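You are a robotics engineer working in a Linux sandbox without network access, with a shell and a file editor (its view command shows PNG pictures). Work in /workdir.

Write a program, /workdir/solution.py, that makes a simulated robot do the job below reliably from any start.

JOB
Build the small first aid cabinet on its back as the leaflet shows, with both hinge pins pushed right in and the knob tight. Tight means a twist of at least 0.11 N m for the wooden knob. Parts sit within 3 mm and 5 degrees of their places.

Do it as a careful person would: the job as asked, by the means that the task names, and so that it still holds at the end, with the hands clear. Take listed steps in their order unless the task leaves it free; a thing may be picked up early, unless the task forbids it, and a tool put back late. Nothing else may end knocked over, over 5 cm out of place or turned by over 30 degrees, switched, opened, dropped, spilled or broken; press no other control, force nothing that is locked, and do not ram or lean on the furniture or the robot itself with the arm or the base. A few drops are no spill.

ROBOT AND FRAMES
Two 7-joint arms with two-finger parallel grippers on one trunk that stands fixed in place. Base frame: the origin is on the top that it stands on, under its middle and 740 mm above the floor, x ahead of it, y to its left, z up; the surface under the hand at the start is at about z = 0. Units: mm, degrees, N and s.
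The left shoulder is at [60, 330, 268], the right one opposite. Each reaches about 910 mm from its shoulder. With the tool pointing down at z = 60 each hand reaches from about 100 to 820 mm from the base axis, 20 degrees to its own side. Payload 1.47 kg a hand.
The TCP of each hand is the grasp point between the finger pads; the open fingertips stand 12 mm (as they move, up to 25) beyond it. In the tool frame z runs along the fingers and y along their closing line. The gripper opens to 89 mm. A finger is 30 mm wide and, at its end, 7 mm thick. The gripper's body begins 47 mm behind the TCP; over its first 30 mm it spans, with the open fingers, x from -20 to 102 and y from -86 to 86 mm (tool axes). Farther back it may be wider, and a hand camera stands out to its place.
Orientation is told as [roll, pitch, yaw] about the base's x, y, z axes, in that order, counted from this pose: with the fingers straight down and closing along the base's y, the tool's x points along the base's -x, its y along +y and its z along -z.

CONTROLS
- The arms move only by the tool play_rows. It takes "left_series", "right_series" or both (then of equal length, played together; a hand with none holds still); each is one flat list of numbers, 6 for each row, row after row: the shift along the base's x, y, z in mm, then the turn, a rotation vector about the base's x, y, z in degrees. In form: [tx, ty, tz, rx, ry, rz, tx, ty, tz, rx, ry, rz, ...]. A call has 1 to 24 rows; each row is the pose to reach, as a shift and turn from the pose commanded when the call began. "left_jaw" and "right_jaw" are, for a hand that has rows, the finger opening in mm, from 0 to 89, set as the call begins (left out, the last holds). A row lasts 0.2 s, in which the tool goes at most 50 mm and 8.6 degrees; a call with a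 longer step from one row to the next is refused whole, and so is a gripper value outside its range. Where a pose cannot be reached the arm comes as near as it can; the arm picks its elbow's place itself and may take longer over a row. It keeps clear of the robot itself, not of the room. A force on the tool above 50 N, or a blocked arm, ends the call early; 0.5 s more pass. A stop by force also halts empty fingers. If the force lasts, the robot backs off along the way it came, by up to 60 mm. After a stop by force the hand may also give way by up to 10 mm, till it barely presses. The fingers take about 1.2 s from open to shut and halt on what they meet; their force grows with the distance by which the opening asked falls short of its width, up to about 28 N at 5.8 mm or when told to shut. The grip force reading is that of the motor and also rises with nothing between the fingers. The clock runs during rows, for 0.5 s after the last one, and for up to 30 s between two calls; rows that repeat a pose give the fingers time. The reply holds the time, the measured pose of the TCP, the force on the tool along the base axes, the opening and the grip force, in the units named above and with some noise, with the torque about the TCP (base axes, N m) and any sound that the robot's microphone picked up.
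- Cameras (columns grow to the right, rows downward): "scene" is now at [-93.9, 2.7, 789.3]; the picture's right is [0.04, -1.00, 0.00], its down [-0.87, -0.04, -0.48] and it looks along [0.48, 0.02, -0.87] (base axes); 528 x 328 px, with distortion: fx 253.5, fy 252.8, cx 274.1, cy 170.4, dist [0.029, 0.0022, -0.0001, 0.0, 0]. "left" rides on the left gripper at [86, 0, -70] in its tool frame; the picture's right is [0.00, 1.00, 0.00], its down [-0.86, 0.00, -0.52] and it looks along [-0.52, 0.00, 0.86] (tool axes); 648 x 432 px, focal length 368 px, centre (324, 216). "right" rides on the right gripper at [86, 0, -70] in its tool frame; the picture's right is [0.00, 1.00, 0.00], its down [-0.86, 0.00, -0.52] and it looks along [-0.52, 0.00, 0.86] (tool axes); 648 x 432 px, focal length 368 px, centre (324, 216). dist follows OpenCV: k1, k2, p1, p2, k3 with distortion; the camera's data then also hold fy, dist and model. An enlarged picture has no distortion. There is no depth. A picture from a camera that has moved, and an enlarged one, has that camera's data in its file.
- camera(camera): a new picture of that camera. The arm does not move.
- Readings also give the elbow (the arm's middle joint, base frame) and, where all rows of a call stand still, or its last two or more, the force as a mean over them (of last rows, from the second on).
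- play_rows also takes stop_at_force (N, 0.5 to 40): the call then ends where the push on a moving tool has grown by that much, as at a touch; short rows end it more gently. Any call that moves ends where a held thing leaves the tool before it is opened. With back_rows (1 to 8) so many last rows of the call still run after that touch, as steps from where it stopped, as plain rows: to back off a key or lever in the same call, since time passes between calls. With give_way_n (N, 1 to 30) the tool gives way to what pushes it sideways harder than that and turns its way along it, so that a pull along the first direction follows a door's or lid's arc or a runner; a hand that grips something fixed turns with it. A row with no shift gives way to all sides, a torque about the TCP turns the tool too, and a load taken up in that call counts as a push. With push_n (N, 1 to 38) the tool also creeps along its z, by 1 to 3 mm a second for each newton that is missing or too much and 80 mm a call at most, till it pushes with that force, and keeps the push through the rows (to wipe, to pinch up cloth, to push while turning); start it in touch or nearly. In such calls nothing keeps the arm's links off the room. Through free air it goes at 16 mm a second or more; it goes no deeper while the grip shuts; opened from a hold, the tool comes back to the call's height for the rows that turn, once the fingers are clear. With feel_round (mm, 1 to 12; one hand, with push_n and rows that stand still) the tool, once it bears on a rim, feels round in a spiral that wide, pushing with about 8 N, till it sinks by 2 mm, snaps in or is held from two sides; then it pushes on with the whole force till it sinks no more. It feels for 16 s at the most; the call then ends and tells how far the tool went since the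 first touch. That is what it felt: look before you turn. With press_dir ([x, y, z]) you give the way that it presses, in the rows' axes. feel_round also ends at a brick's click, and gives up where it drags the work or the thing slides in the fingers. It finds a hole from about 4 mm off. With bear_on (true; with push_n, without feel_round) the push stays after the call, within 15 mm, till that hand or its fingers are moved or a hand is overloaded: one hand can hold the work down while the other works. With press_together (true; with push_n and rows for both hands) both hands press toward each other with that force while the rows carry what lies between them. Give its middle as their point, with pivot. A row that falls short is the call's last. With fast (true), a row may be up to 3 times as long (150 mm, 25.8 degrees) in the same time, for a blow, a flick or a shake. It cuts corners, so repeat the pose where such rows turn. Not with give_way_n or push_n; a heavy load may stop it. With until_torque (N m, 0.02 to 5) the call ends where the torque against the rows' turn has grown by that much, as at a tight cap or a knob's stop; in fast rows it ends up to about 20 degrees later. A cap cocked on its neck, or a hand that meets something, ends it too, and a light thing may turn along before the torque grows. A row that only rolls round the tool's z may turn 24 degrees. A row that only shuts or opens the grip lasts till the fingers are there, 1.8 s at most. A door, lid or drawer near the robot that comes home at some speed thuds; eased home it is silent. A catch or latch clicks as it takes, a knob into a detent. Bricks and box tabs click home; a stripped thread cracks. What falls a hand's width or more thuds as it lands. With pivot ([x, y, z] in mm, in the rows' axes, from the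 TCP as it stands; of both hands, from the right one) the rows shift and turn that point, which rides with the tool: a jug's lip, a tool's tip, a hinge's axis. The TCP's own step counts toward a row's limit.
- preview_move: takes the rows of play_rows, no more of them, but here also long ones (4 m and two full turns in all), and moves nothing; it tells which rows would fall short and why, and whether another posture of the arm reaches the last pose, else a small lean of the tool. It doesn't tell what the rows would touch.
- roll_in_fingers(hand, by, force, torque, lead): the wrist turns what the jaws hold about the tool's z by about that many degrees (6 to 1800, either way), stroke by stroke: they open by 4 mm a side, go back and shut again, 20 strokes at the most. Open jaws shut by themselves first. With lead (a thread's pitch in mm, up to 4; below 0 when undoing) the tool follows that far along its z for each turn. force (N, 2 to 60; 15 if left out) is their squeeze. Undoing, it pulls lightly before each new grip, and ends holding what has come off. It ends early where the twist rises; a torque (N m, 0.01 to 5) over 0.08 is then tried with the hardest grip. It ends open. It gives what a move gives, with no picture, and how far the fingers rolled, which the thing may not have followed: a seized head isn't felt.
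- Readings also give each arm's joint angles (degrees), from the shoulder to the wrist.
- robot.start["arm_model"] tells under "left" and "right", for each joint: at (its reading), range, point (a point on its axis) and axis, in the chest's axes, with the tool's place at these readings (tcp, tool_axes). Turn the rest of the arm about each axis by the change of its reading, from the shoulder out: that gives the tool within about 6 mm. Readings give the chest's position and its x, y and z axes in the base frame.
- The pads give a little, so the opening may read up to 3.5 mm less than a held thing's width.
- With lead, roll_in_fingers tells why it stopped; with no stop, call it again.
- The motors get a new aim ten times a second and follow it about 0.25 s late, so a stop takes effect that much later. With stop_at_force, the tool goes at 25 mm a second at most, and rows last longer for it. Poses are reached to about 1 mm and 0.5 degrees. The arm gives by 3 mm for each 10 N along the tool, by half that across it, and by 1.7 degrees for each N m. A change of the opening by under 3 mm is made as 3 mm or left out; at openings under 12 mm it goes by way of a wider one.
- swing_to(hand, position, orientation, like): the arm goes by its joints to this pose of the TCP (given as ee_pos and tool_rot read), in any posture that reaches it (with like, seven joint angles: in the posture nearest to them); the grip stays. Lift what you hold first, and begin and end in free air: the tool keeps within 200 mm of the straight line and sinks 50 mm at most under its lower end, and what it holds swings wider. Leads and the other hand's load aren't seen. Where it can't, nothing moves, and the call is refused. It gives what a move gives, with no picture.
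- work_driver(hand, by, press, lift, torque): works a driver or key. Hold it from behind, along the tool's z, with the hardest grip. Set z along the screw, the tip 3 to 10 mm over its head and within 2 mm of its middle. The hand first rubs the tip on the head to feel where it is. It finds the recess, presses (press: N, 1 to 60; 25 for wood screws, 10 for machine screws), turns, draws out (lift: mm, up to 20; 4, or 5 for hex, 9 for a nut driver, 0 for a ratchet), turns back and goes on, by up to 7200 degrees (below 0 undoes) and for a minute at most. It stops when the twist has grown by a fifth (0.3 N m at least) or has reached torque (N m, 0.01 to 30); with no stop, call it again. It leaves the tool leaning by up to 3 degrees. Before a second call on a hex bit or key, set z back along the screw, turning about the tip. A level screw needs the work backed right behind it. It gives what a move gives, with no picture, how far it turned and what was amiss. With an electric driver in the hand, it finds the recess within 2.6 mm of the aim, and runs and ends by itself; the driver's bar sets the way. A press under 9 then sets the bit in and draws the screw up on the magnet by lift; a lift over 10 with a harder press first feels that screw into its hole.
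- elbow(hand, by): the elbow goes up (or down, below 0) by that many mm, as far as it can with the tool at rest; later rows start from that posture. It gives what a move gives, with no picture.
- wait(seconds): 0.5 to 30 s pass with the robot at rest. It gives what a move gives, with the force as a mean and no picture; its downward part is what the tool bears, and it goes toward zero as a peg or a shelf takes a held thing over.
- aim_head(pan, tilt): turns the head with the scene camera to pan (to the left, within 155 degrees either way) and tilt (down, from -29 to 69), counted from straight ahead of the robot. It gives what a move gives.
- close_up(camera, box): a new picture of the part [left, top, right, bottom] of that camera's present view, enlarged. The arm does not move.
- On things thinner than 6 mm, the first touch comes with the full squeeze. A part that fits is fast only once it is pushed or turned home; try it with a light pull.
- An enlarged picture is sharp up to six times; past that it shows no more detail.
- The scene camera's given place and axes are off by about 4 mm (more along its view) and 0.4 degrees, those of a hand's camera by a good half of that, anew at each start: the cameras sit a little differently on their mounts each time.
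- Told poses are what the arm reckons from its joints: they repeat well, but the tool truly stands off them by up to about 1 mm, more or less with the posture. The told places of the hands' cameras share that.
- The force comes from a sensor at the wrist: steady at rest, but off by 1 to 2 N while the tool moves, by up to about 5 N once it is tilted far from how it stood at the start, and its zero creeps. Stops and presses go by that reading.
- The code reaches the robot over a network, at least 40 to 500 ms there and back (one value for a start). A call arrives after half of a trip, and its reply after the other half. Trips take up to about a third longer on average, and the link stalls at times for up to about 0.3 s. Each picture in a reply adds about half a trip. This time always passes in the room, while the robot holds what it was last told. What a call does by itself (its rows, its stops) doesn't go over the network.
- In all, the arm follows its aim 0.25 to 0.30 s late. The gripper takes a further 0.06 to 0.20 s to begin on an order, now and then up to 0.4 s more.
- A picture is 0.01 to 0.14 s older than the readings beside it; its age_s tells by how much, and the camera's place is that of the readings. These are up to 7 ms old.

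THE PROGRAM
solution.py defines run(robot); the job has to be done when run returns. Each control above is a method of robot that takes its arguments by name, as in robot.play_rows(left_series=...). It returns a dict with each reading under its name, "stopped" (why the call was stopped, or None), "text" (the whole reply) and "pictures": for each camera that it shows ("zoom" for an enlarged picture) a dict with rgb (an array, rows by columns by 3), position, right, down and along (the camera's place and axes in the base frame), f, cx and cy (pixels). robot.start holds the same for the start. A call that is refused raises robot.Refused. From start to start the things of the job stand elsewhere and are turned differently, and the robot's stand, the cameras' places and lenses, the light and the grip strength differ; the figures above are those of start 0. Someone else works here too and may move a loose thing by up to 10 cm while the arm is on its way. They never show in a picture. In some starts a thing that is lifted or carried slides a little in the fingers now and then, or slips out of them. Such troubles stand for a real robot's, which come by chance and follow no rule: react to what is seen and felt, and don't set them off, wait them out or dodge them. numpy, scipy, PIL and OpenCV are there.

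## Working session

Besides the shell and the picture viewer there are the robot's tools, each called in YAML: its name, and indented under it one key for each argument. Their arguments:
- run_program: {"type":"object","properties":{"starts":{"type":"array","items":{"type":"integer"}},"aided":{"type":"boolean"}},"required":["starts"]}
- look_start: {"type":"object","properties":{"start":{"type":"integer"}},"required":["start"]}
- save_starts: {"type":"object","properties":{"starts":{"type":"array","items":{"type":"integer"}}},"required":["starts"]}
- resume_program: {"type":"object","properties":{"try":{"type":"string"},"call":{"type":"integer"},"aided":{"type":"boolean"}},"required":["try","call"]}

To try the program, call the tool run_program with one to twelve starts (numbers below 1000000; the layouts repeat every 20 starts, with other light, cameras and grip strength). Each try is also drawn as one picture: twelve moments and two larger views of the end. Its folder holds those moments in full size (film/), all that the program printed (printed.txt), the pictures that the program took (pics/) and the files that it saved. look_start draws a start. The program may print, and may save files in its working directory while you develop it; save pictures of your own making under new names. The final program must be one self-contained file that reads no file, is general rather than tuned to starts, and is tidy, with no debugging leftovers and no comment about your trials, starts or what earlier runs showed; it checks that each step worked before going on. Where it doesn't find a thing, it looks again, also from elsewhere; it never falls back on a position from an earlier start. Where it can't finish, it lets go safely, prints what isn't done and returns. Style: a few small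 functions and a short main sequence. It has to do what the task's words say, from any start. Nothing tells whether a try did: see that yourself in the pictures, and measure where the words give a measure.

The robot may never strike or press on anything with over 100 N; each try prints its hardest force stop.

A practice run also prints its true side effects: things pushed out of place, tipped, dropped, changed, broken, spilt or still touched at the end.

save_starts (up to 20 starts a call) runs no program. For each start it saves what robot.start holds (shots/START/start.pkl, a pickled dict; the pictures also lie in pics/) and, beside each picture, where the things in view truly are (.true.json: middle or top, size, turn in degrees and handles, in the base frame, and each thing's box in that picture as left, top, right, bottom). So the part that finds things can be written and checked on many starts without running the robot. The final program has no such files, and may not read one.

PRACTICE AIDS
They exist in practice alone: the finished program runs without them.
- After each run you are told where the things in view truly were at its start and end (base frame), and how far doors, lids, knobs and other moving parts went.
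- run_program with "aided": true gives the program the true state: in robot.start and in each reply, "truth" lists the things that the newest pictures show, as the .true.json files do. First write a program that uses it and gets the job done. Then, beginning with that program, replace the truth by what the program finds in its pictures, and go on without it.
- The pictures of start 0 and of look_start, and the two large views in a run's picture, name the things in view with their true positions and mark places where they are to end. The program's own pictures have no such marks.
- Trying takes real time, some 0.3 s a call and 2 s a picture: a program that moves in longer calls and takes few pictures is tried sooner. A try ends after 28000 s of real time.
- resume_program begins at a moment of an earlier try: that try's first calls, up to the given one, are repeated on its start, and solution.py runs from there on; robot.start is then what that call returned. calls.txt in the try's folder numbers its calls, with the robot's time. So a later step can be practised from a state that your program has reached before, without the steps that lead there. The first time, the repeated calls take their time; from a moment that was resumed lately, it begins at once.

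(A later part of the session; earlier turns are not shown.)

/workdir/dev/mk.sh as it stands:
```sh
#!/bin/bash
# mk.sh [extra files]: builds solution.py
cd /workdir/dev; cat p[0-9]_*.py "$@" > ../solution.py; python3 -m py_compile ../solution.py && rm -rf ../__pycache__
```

```bash
cd /workdir/dev; ./mk.sh; wc -l ../solution.py; cat p0_head.py p1_shapes.py
```

```text
1144 ../solution.py
"""Builds the first aid cabinet of the leaflet, lying on its back.

Every part is found by fitting its outline to pictures of the hand cameras. A pose is a 4 x 4
matrix in mm. A part's origin is the middle of its top face, with x along its length and z up.
"""
import itertools
from contextlib import suppress
from dataclasses import dataclass

import cv2
import numpy as np
from scipy.spatial.transform import Rotation


class Trouble(Exception):
    """A step did not work."""


class Blocked(Trouble):
    """A hand did not get where it was sent."""


# ---------------------------------------------------------------- poses

def pose(x=0.0, y=0.0, z=0.0, yaw=0.0, pitch=0.0, roll=0.0):
    T = np.eye(4)
    T[:3, :3] = Rotation.from_euler("xyz", [roll, pitch, yaw], degrees=True).as_matrix()
    T[:3, 3] = x, y, z
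    return T


def nudge(step):
    """The pose for a shift and a rotation vector in degrees."""
    T = pose(*step[:3])
    T[:3, :3] = Rotation.from_rotvec(step[3:], degrees=True).as_matrix()
    return T


def as_step(T):
    return np.r_[T[:3, 3], Rotation.from_matrix(T[:3, :3]).as_rotvec(degrees=True)]


def inv(T):
    return np.linalg.inv(T)


def apply(T, points):
    return np.asarray(points, float) @ T[:3, :3].T + T[:3, 3]


def yaw_of(T):
    return np.degrees(np.arctan2(T[1, 0], T[0, 0]))


def wrap(angle):
    return (angle + 180) % 360 - 180


def level(T):
    return pose(*T[:3, 3], yaw_of(T))


def distance(T, point):
    """How far a pose is from a point, seen from above."""
    return np.linalg.norm(T[:2, 3] - point[:2])


def unit(v):
    return v / np.maximum(np.linalg.norm(v, axis=-1, keepdims=True), 1e-9)


# ---------------------------------------------------------------- shapes of the parts

# Weights of red, green and blue under which a material is brighter than what is around it.
PALE, RED, SHADED_RED, GREEN = (0.5, 0.5, 0), (1.5, -1.5, 0), (0.7, -1, -1), (-0.5, 1, 0)
BRASS, STEEL, SHINY = (0, 1, -1.5), (-0.2, 0, 1), (1, 0, -0.4)


def edge(a, b, out, tint, gap=4.0):
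    """Rows of [point, tangent, outward direction, tint] along a straight edge."""
    a, b = np.array(a, float), np.array(b, float)
    count = max(2, round(np.linalg.norm(b - a) / gap))
    points = a + (b - a) * ((np.arange(count) + 1) / (count + 1))[:, None]
    return np.c_[points, np.tile(np.r_[unit(b - a), out, tint], (count, 1))]


def outline(corners, z=0.0, tint=PALE, gap=4.0):
    """The rim of a level face, anticlockwise round the material."""
    corners = np.c_[corners, np.full(len(corners), z)]
    return np.vstack([edge(a, b, np.cross(unit(b - a), (0, 0, 1)), tint, gap)
                      for a, b in zip(corners, np.roll(corners, -1, 0))])


def rectangle(length, width, x=0.0, y=0.0):
    return [(x + i * length / 2, y + j * width / 2) for i, j in ((-1, -1), (1, -1), (1, 1), (-1, 1))]


def block(length, width, top, foot, x=0.0, y=0.0):
    return [(x - length / 2, y - width / 2, foot), (x + length / 2, y + width / 2, top)]


class Shape:
    """What shows of a part (fixed edges, and contours that depend on the eye) and what it hides."""

    def __init__(self, edges, blocks, contours=()):
        self.edges = np.vstack([np.zeros((0, 12)), *edges])
        self.blocks, self.contours = np.array(blocks, float), contours

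    def seen_from(self, eye):
        return np.vstack([self.edges, *(contour(eye) for contour in self.contours)])


def board(length, thick, height, cuts=(), cut_width=13, cut_depth=5, extra=()):
    """A board on edge, with grooves or notches at the given places in its +y face."""
    corners = rectangle(length, thick)
    for x in sorted(cuts, reverse=True):
        a, b, c, d = rectangle(cut_width, cut_depth, x, (thick - cut_depth) / 2)
        corners[-1:-1] = c, b, a, d
    return Shape([outline(corners, gap=3)], [block(length, thick, 0, -height), *extra])


def turned(profile, tint, frame=np.eye(4)):
    """The contour, for any eye, of a round piece given by (radius, z) from foot to top."""
    profile = np.array(profile, float)
    normals = unit(np.diff(profile, axis=0))[:, ::-1] * (1, -1)
    angles = np.linspace(0, 2 * np.pi, 36, endpoint=False)
    radial = np.c_[np.cos(angles), np.sin(angles), 0 * angles]

    def contour(eye):
        eye = apply(inv(frame), eye)
        facing = [n[0] * (radial @ eye - r) + n[1] * (eye[2] - z) > 0 for (r, z), n in zip(profile, normals)]
        rows = []
        for i, (r, z) in enumerate(profile[1:-1]):
            n = normals[i] + normals[i + 1]
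            rim = np.c_[r * radial + (0, 0, z), np.cross((0, 0, 1), radial), n[0] * radial + (0, 0, n[1]), [tint] * 36]
            rows.append(rim[facing[i] != facing[i + 1]])
        for (r, z), (r2, z2), n in zip(profile, profile[1:], normals):
            cosine = (r * n[0] - n[1] * (eye[2] - z)) / (n[0] * np.hypot(*eye[:2]) + 1e-9)
            for turn in (-1, 1) if abs(cosine) < 1 else ():
                out = pose(yaw=np.degrees(np.arctan2(eye[1], eye[0]) + turn * np.arccos(cosine)))[:3, 0]
                rows.append(edge(r * out + (0, 0, z), r2 * out + (0, 0, z2), out, tint, gap=1.5))
        return carried(frame, np.vstack(rows))
    return contour


def bar(length, width, height):
    """The contour, for any eye above it, of a red square bar with shaded ends."""
    rim = outline(rectangle(length, width), tint=RED, gap=3)
    rim[rim[:, 6] != 0, 9:] = SHADED_RED

    def contour(eye):
        rows = rim.copy()
        rows[np.sum((eye - rim[:, :3]) * rim[:, 6:9], 1) > 0, 2] -= height
        return rows
    return contour


def carried(T, rows):
    return np.c_[apply(T, rows[:, :3]), rows[:, 3:6] @ T[:3, :3].T, rows[:, 6:9] @ T[:3, :3].T, rows[:, 9:]]


END_X, SHELF_X, RAIL_X, SIDE_Y = (-126, 126), (-42, 42), (-100, -16, 68), 83
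GROOVES = END_X + SHELF_X
MORTISES = [rectangle(41, 13, x, y)[::-1] for x in (-85, 85) for y in (-SIDE_Y, SIDE_Y)]

PANEL = Shape([outline(c) for c in [rectangle(280, 190), *MORTISES]], [block(280, 190, 0, -12)])
HINGE_SIDE = board(280, 12, 66, GROOVES + RAIL_X, extra=[block(18, 14, 12, -18, x, -13) for x in (-131, 131)])
PLAIN_SIDE = board(280, 12, 66, GROOVES + tuple(-x for x in RAIL_X))
END_BOARD = board(163, 12, 66)
SHELF = board(163, 12, 58, [0], 10, 4)
DIVIDER = board(79, 9, 50)
RAIL = Shape([], [block(163, 12, 0, -12)], [bar(163, 12, 12)])
CROSS = [apply(pose(yaw=yaw), (x, y, 0))[:2] for yaw in (0, 90, 180, 270) for x, y in ((33, -11), (33, 11), (11, 11))]
DOOR = Shape([outline(rectangle(280, 178)), outline(rectangle(200, 104)[::-1]), outline(CROSS, 12, GREEN),
              *(edge((x + 9 * s, -90, 2), (x + 9 * s, -97, 2), (s, 0, 0), SHINY, 1) for x in (-112.5, 112.5) for s in (-1, 1))],
             [*(block(280, 37, 0, -12, 0, y) for y in (-70.5, 70.5)), *(block(40, 178, 0, -12, x) for x in (-120, 120)),
              block(66, 22, 12, 0), block(22, 66, 12, 0),
              *(block(18, 36, 2, -12, x, -85) for x in (-112.5, 112.5))])
KNOB = Shape([], [block(21, 21, -4, -14), block(12, 12, -14, -30)], [turned([(0, -14), (15, -14), (15, -4), (0, 0)], RED),
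                                           turned([(0, -30), (9, -30), (9, -14)], RED)])
PIN = Shape([], [block(14, 8, 4, -6, 7.5)], [turned([(0, 0), (5, 0), (6, 1), (6, 14), (5, 15), (0, 15)], BRASS, pose(pitch=90)),
                                            turned([(0, -39), (1, -39), (2, -35), (2, 0)], STEEL, pose(pitch=90))])
SHEET = carried(pose(pitch=-60), outline(rectangle(308, 420, 154), gap=20))


def joined(parts):
    """One shape from (shape, pose) pairs that stand square to each other."""
    edges, blocks = [], []
    for shape, T in parts:
        edges.append(carried(T, shape.edges))
        blocks.extend(np.sort(apply(T, shape.blocks), axis=1))
    return Shape(edges, blocks)
```

```bash
cd /workdir/dev; cat p2_vision.py
```

```text
# ---------------------------------------------------------------- seeing

class Picture:
    """A picture with its camera's pose, and the (pose, blocks) of the fingers in front of it."""

    def __init__(self, data, camera, screens=()):
        self.rgb = data["rgb"].astype(np.float32)
        self.f, self.centre = data["f"], np.array([data["cx"], data["cy"]]) - 0.5
        self.camera, self.screens = camera, list(screens)

    def project(self, points):
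        p = apply(inv(self.camera), points)
        return self.centre + self.f * p[..., :2] / np.maximum(p[..., 2:], 1)

    def colours(self, uv):
        return cv2.remap(self.rgb, uv.astype(np.float32), None, cv2.INTER_LINEAR, borderMode=cv2.BORDER_REPLICATE)

    def shows(self, points, screens=()):
        """Which of the points are in the picture and behind none of the blocks."""
        uv = self.project(points)
        clear = np.all((uv > 3) & (uv < np.array(self.rgb.shape[1::-1]) - 4), axis=1)
        for T, blocks in [*self.screens, *screens]:
            eye = apply(inv(T), self.camera[:3, 3])
            rays = apply(inv(T), points) - eye + 1e-9
            ends = (blocks - eye)[:, :, None] / rays
            enter, leave = ends.min(1).max(2), ends.max(1).min(2)
            clear &= ~np.any((enter < leave) & (leave > 0) & (enter < 1 - 1.5 / np.linalg.norm(rays, axis=1)), axis=0)
        return clear


def camera_pose(data):
    T = pose(*data["position"])
    T[:3, :3] = Rotation.from_matrix(np.c_[data["right"], data["down"], data["along"]]).as_matrix()
    return T


def edges_in_view(pic, shape, T, screens):
    rows = shape.seen_from(apply(inv(T), pic.camera[:3, 3]))
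    return rows[pic.shows(apply(T, rows[:, :3]), [(T, shape.blocks), *screens])]


def likeness(shape, T, pic, screens=(), pick=np.min):
    """The share of the lengthwise or of the crosswise edges, as picked, that show where the pose has them."""
    rows = edges_in_view(pic, shape, T, screens)
    if not len(rows):
        return 0.0
    across = rows[:, None, :3] + np.array([-2.1, -1.4, -0.7, 0.7, 1.4, 2.1])[:, None] * rows[:, None, 6:9]
    colours = pic.colours(pic.project(apply(T, across)))
    values = np.einsum("nsc,nc->ns", colours, rows[:, 9:])
    step = (values[:, :3].mean(1) - values[:, 3:].mean(1)) / (colours[:, :3].mean((1, 2)) + 40)
    facing = rows[:, 6:8] ** 2
    return pick(np.clip(step / 0.15, 0, 1) @ facing / (facing.sum(0) + 0.5))


def match_edges(pic, shape, T, reach, screens):
    """For the shape's edge points in view: the point, the outward normal in the picture,
    the pixels by which the edge truly lies farther out, and its contrast."""
    rows = edges_in_view(pic, shape, T, screens)
    if not len(rows):
        return np.zeros((0, 3)), np.zeros((0, 2)), np.zeros(0), np.zeros(0)
    points = apply(T, rows[:, :3])
    uv = pic.project(points)
    along, out = (pic.project(apply(T, rows[:, :3] + rows[:, k:k + 3])) - uv for k in (3, 6))
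    normal = unit(along)[:, ::-1] * (1, -1)
    normal *= np.where(np.sum(normal * out, 1) < 0, -1, 1)[:, None]
    width = np.clip(reach * pic.f / np.linalg.norm(points - pic.camera[:3, 3], axis=1), 2, 30)
    steps = np.arange(-width.max() - 4, width.max() + 4, 0.5)
    lines = uv[:, None] + steps[:, None] * normal[:, None]
    colours = sum(pic.colours(lines + k * along[:, None]) for k in (-0.8, -0.4, 0, 0.4, 0.8)) / 5
    drop, light_drop = (-cv2.GaussianBlur(np.gradient(np.einsum("nsc,nc->ns", c, rows[:, 9:]), axis=1), (0, 1), 1.2)
                        for c in (7 * colours, colours ** 2.4))
    peak = (drop[:, 1:-1] >= drop[:, :-2]) & (drop[:, 1:-1] > drop[:, 2:]) & (abs(steps[1:-1]) < width[:, None] + 0.5)
    merit = np.where(peak, drop[:, 1:-1], 0) * np.exp(-0.5 * (steps[1:-1] / width[:, None]) ** 2)
    i, k = np.arange(len(rows)), merit.argmax(1) + 1
    contrast = np.where(merit.max(1) > 0, drop[i, k], 0)
    # A blurred edge is centred where the light, not the pixel value, falls fastest.
    k = np.clip(k, 3, len(steps) - 4)
    k += np.argmax([light_drop[i, k + j] for j in range(-2, 3)], axis=0) - 2
    before, top, after = (light_drop[i, k + j] for j in (-1, 0, 1))
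    offset = steps[k] + 0.25 * np.clip((after - before) / np.maximum(2 * top - before - after, 1e-6), -1, 1)
    return points, normal, offset, contrast


def edge_slopes(pic, points, normal, frame):
    """How each edge point moves along its normal when the frame that carries it is nudged."""
    p = apply(inv(pic.camera), points)
    grad = np.c_[normal, -np.sum(normal * p[:, :2], 1) / p[:, 2]] * pic.f / p[:, 2:]
    grad = grad @ pic.camera[:3, :3].T @ frame[:3, :3]
    return np.c_[grad, np.radians(np.cross(apply(inv(frame), points), grad))]


def edge_weights(offset, contrast, slack):
    return np.clip((contrast - 5) / 25, 0, 1) / (1 + (offset / slack) ** 2) ** 2


def fit(shape, guess, pics, spread, screens=(), reach=4.0):
    """The pose near the guess that suits the pictures best, and its likeness in the worst of them.
    spread is how far the guess may be off along and about its own axes."""
    T, bleed = guess, 0.0
    prior = np.diag(1 / np.r_[spread, 0.1] ** 2)
    for now in np.geomspace(reach, 0.5, 9):
        H, g = prior.copy(), -prior @ np.r_[as_step(inv(guess) @ T), bleed]
        for pic in pics:
            points, normal, offset, contrast = match_edges(pic, shape, T, now, screens)
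            scale = pic.f / np.linalg.norm(points - pic.camera[:3, 3], axis=1)
            J = np.c_[edge_slopes(pic, points, normal, T), np.ones(len(points))]
            w = edge_weights(offset - bleed, contrast, np.maximum(0.8 * now * scale, 0.8))
            H += J.T @ (J * w[:, None])
            g += J.T @ (w * (offset - bleed))
        step = np.linalg.solve(H, g)
        T, bleed = T @ nudge(step[:6]), bleed + step[6]
    return T, min(likeness(shape, T, pic, screens) for pic in pics)


def search(shape, height, pic, count=8, cell=2.0, span=300):
    """Level poses at a given height where a picture shows outlines like the shape's."""
    eye, along = pic.camera[:3, 3], pic.camera[:3, 2]
    middle = eye + along * (height - eye[2]) / along[2]
    steps = np.arange(-span, span, cell)
    grid = middle + np.stack([*np.meshgrid(steps, steps), np.zeros((len(steps),) * 2)], -1)
    colours = pic.colours(pic.project(grid))
    shown = pic.shows(grid.reshape(-1, 3)).reshape(grid.shape[:2])
    rows = shape.seen_from(np.array([0, 0, 400.0]))
    rows = rows[abs(rows[:, 2]) < 5]
    facing = unit(rows[:, 6:8]) ** 2
    weights = facing @ facing.sum(0) ** -0.7
    answers = {}
    for tint in set(map(tuple, rows[:, 9:])):
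        slope = np.stack([cv2.Scharr(colours @ np.float32(tint), -1, *d) / 16 for d in ((1, 0), (0, 1))], -1)
        size = np.linalg.norm(slope, axis=-1)
        for k in range(24):
            answer = np.clip(-unit(slope) @ pose(yaw=15 * k)[:2, 0], 0, 1) ** 6 * size / (size + 20) * shown
            answers[tint, k] = np.pad(cv2.blur(answer.astype(np.float32), (2, 2)), 100)
    best, best_yaw = np.zeros((2, *shown.shape), np.float32)
    for yaw in np.arange(0, 360, np.clip(np.degrees(1.5 * cell / abs(rows[:, 0]).max()), 1.5, 15)):
        total = np.zeros_like(best)
        for row, weight in zip(carried(pose(yaw=yaw), rows), weights):
            j, i = np.round(row[:2] / cell).astype(int) + 100
            answer = answers[tuple(row[9:]), round(np.degrees(np.arctan2(row[7], row[6])) / 15) % 24]
            cv2.scaleAdd(answer[i:i + len(steps), j:j + len(steps)], weight, total, total)
        best_yaw[total > best] = yaw
        best = np.maximum(best, total)
    peaks = np.argwhere(best == cv2.dilate(best, np.ones((13, 13))))
    return [pose(*grid[i, j], best_yaw[i, j]) for i, j in sorted(peaks, key=lambda p: -best[p[0], p[1]])[:count]]


def fit_mount(shape, guess, pics):
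    """The error in the camera's pose that makes its pictures of one level shape agree, and that shape's pose."""
    T, error, told = guess, np.eye(4), [pic.camera for pic in pics]
    prior = np.diag(1 / np.array([20, 20, 0.5, 0.1, 0.1, 5, 3, 3, 3, 0.3, 0.3, 0.3]) ** 2)
    for reach in np.geomspace(8, 1, 10):
        H, g = prior.copy(), -prior @ np.r_[as_step(inv(guess) @ T), as_step(error)]
        for pic in pics:
            points, normal, offset, contrast = match_edges(pic, shape, T, reach, [])
            J = np.c_[edge_slopes(pic, points, normal, T), -edge_slopes(pic, points, normal, pic.camera)]
            w = 0.1 * edge_weights(offset, contrast, reach)
            H += J.T @ (J * w[:, None])
            g += J.T @ (w * offset)
        step = np.linalg.solve(H, g)
        T, error = T @ nudge(step[:6]), error @ nudge(step[6:])
        for pic, camera in zip(pics, told):
            pic.camera = camera @ error
    return error, T



class Leaflet:
    """The leaflet's stand and the wall behind it, which the hands keep away from."""

    def __init__(self):
        self.foot = None  # the middle of the sheet's lower edge

    def locate(self, robot, pan):
        robot.aim_head(pan=pan, tilt=55)
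        data = robot.camera(camera="scene")["pictures"]["scene"]
        pic, spots = Picture(data, camera_pose(data)), np.mgrid[300:800:4, -300:300:4, 0:1].reshape(3, -1).T
        inside, outside = (pic.colours(pic.project(spots[:, None] + SHEET[:, :3] + k * SHEET[:, 6:9])).min(-1) for k in (-4, 7))
        merit = np.mean((inside - outside) / (inside + outside + 40), axis=1)
        if merit.max() < 0.15:
            raise Trouble("the leaflet is not to be seen")
        self.foot = spots[merit.argmax()]

    def clearance(self, points):
        """About how far the nearest of the points is from the stand or the wall."""
        if self.foot is None:
            return np.inf
        x, y, z = (points - self.foot).T
        return min(np.max([z / 2 - 0.87 * x, abs(y) - 210, z - 265], axis=0).min(), 210 - x.max())
```

```bash
cd /workdir/dev; cat p3_hands.py
```

```text
# ---------------------------------------------------------------- hands

TRAVEL_HEIGHT, ROOM = 190, 14
EASY_POSTURE = [-34, -32, 0, 135, 0, 78, -124]


def finger_reach(opening):
    """How far the fingertips stand beyond the grasp point."""
    return np.interp(opening, [12, 30, 45, 60, 70, 89], [25.2, 25, 23.8, 21, 18.5, 12])


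def hull(opening):
    """Points round a hand: its fingers, its camera, its body and the wrist."""
    fingers = [(x, s * y, z) for x in (-18, 18) for s in (-1, 1)
               for y, z in ((opening / 2 + 8, -25), (opening / 3 + 56, 42), (opening / 3 + 56, 75))]
    rings = [apply(pose(yaw=yaw), (np.interp(z, [45, 160, 200], [40, 50, 65]), 0, z))
             for yaw in range(0, 360, 30) for z in range(45, 300, 30)]
    return fingers + rings + list(itertools.product((-104, -70), (-22, 22), (45, 95)))


class Hand:
    """One arm. Its pose has z up along the fingers, y along their closing line, and the camera towards -x."""

    def __init__(self, robot, name, leaflet):
        self.robot, self.name, self.leaflet = robot, name, leaflet
        self.side = 1 if name == "left" else -1
        self.shoulder = np.array([60, 330 * self.side])
        self.reading = robot.start
        self.mount = inv(self.now()) @ camera_pose(robot.start["pictures"][name])
        self.part = self.held = self.way = None  # what it holds, how, and by which way

    def read(self, key):
        return np.array(self.reading[f"{self.name}_{key}"])

    def now(self):
        return pose(*self.read("ee_pos"), *self.read("tool_rot")[::-1])

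    def gap(self, goal):
        """The largest of the mm and degrees by which the hand is off a pose."""
        return np.abs(as_step(inv(goal) @ self.now())).max()

    def outward(self, T):
        """The direction from the shoulder to a pose."""
        return np.degrees(np.arctan2(*(T[:2, 3] - self.shoulder)[::-1]))

    def twist(self, T):
        """How far the wrist is from the middle of its range at a pose; near a half turn, on the side where it is now."""
        bias = 0.1 * self.side * self.read("joint angles")[6]
        return bias + wrap(yaw_of(T) - self.outward(T) - 180 - bias)

    def between(self, start, goal, share):
        """A pose on the straight way to a goal, with the wrist turning within its range."""
        first, last = (self.outward(T) + 180 + self.twist(T) for T in (start, goal))
        lean = pose(yaw=-first) @ start
        tilt = as_step(pose(yaw=-last) @ goal @ inv(lean))[3:]
        T = pose(yaw=first + share * (last - first)) @ nudge(np.r_[0, 0, 0, share * tilt]) @ lean
        T[:3, 3] = start[:3, 3] + share * (goal - start)[:3, 3]
        return T

    def line(self, start, goal, stride, turn=7.0):
        half = as_step(inv(start) @ self.between(start, goal, 0.5))
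        count = int(2 * max(np.linalg.norm(half[:3]) / stride, np.linalg.norm(half[3:]) / turn)) + 1
        return [self.between(start, goal, (i + 1) / count) for i in range(count)]

    def route(self, goal):
        """The corners of a way up, over everything on the table, and down to a goal."""
        return [pose(z=max(TRAVEL_HEIGHT - T[2, 3], 0)) @ T for T in (self.now(), goal)] + [goal]

    def series(self, poses):
        now, rows = self.now(), [np.zeros(6)]
        for T in poses:
            turn = as_step(T @ inv(now))[3:]
            turn = min(turn, turn - 360 * unit(turn), key=lambda v: np.linalg.norm(v - rows[-1][3:]))
            rows.append(np.r_[(T - now)[:3, 3], turn])
        return {f"{self.name}_series": np.round(rows[1:], 2).ravel().tolist()}

    def room(self, poses, opening):
        """How far the hand keeps from the leaflet and the wall at the poses."""
        points = hull(opening)
        return min(self.leaflet.clearance(apply(T, points)) for T in poses)

    def reaches(self, opening, goal, *further):
        """Whether the hand can travel to a goal and on through further poses."""
        corners = [self.now(), *self.route(goal), *further]
        fine, coarse = ([T for a, b in zip(corners, corners[1:]) for T in self.line(a, b, *steps)]
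                        for steps in ((15, 7), (200, 60)))
        try:
            return self.room(fine, opening) > ROOM and "short" not in self.robot.preview_move(**self.series(coarse))["text"]
        except self.robot.Refused:
            return False

    def play(self, poses, **options):
        """Goes through the poses, a row each; tells whether that was stopped."""
        self.reading = self.robot.play_rows(**self.series(poses), **options)
        if self.part:
            self.part.last = self.now() @ self.held
            if self.read("grip_width") < self.part.width - 4:
                name, self.part = self.part.name, None
                raise Trouble(f"the {name} slipped out of the fingers")
        return bool(self.reading["stopped"])

    def move(self, goal, stride=40.0, settle=2):
        """A straight move through free air."""
        path = self.line(self.now(), goal, stride) + [goal] * settle
        for i in range(0, len(path), 22):
            poses = path[i:i + 22]
            if self.play(poses) or self.gap(poses[-1]) > 8:
                raise Blocked(f"the {self.name} hand does not get through")

    def push(self, shift, force, stride=5.0):
        """A slow shift that ends where it meets that force; tells whether it did."""
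        goal = pose(*shift) @ self.now()
        stride = max(stride, np.linalg.norm(shift) / 21)
        return self.play(self.line(self.now(), goal, stride) + [goal], stop_at_force=force)

    def peck(self, start, shift, force, stride=1.5):
        """A push from a pose close by. The arm makes no tiny steps, hence the detour."""
        detour = pose(z=4) @ start @ pose(yaw=1.5)
        path = self.line(start, pose(*shift) @ start, stride)
        return self.play([*self.line(self.now(), detour, 40), start, start, *path, path[-1]], stop_at_force=force)

    def shift_load(self, goal, stride=40.0):
        self.move(goal @ inv(self.held), stride)

    def offset(self, target):
        """Where the load is, along and about the axes of its target."""
        return as_step(inv(target) @ self.now() @ self.held)

    def raise_elbow(self):
        """Turning the hand swings the elbow aside bit by bit, till a joint runs out of room; this undoes that."""
        if abs(self.read("joint angles")[2]) > 20:
            self.reading = self.robot.elbow(hand=self.name, by=300)

    def travel(self, goal):
        for T in self.route(goal):
            if T is goal or self.gap(T) > 2:
                self.raise_elbow()
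                self.move(T, settle=2 * (T is goal))

    def park(self):
        """Goes aside, and there into a posture that leaves all joints room."""
        aside = pose(310, 500 * self.side, 300, 90 * self.side)
        with suppress(Blocked):
            if self.gap(aside) > 5:
                self.travel(aside)
        if self.now()[2, 3] < TRAVEL_HEIGHT - 10:
            self.push(20 * unit(self.now()[:3, 3]), 10)  # away from the trunk
            raise Trouble(f"the {self.name} hand does not get up")
        if self.gap(aside) > 5 or np.abs(self.read("joint angles") - EASY_POSTURE).max() > 20:
            self.reading = self.robot.swing_to(hand=self.name, position=aside[:3, 3].tolist(),
                                               orientation=[0, 0, 90 * self.side], like=EASY_POSTURE)

    def grip(self, opening, at=None):
        self.play([self.now() if at is None else at], **{f"{self.name}_jaw": float(opening)})
        return float(self.read("grip_width"))

    def let_go(self):
        self.part = None
        self.grip(min(self.read("grip_width") + 8, 89))
        self.move(pose(z=60) @ self.now(), stride=20)

    def look(self):
        half = self.read("grip_width") / 2
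        fingers = [block(34, 18, 47, -finger_reach(2 * half) - 2, 0, s * (half + 8)) for s in (-1, 1)]
        links = [block(36, 28, 47, 8, 0, s * (half + 13)) for s in (-1, 1)]
        data = self.robot.camera(camera=self.name)["pictures"][self.name]
        return Picture(data, self.now() @ self.mount, [(self.now(), np.array(fingers + links))])

    def light_across_fingers(self, heights):
        """Places along the closing line, and at which of them a new picture shows other than the black finger fronts."""
        across, pic = np.arange(-14, 14, 0.05), self.look()
        red = pic.colours(pic.project(apply(self.now(), [[(-15, y, z) for y in across] for z in heights])))[..., 0]
        return across, red > 1.5 * np.percentile(red, 10) + 11

    def viewpoint(self, target, away, yaw, tilt=10.0):
        """The pose from which the camera looks at a point, tilt degrees forward of straight down."""
        T = pose(yaw=yaw * self.side, pitch=31 - tilt)
        T[:3, 3] = target - apply(T @ self.mount, (0, 0, away))
        return T
```

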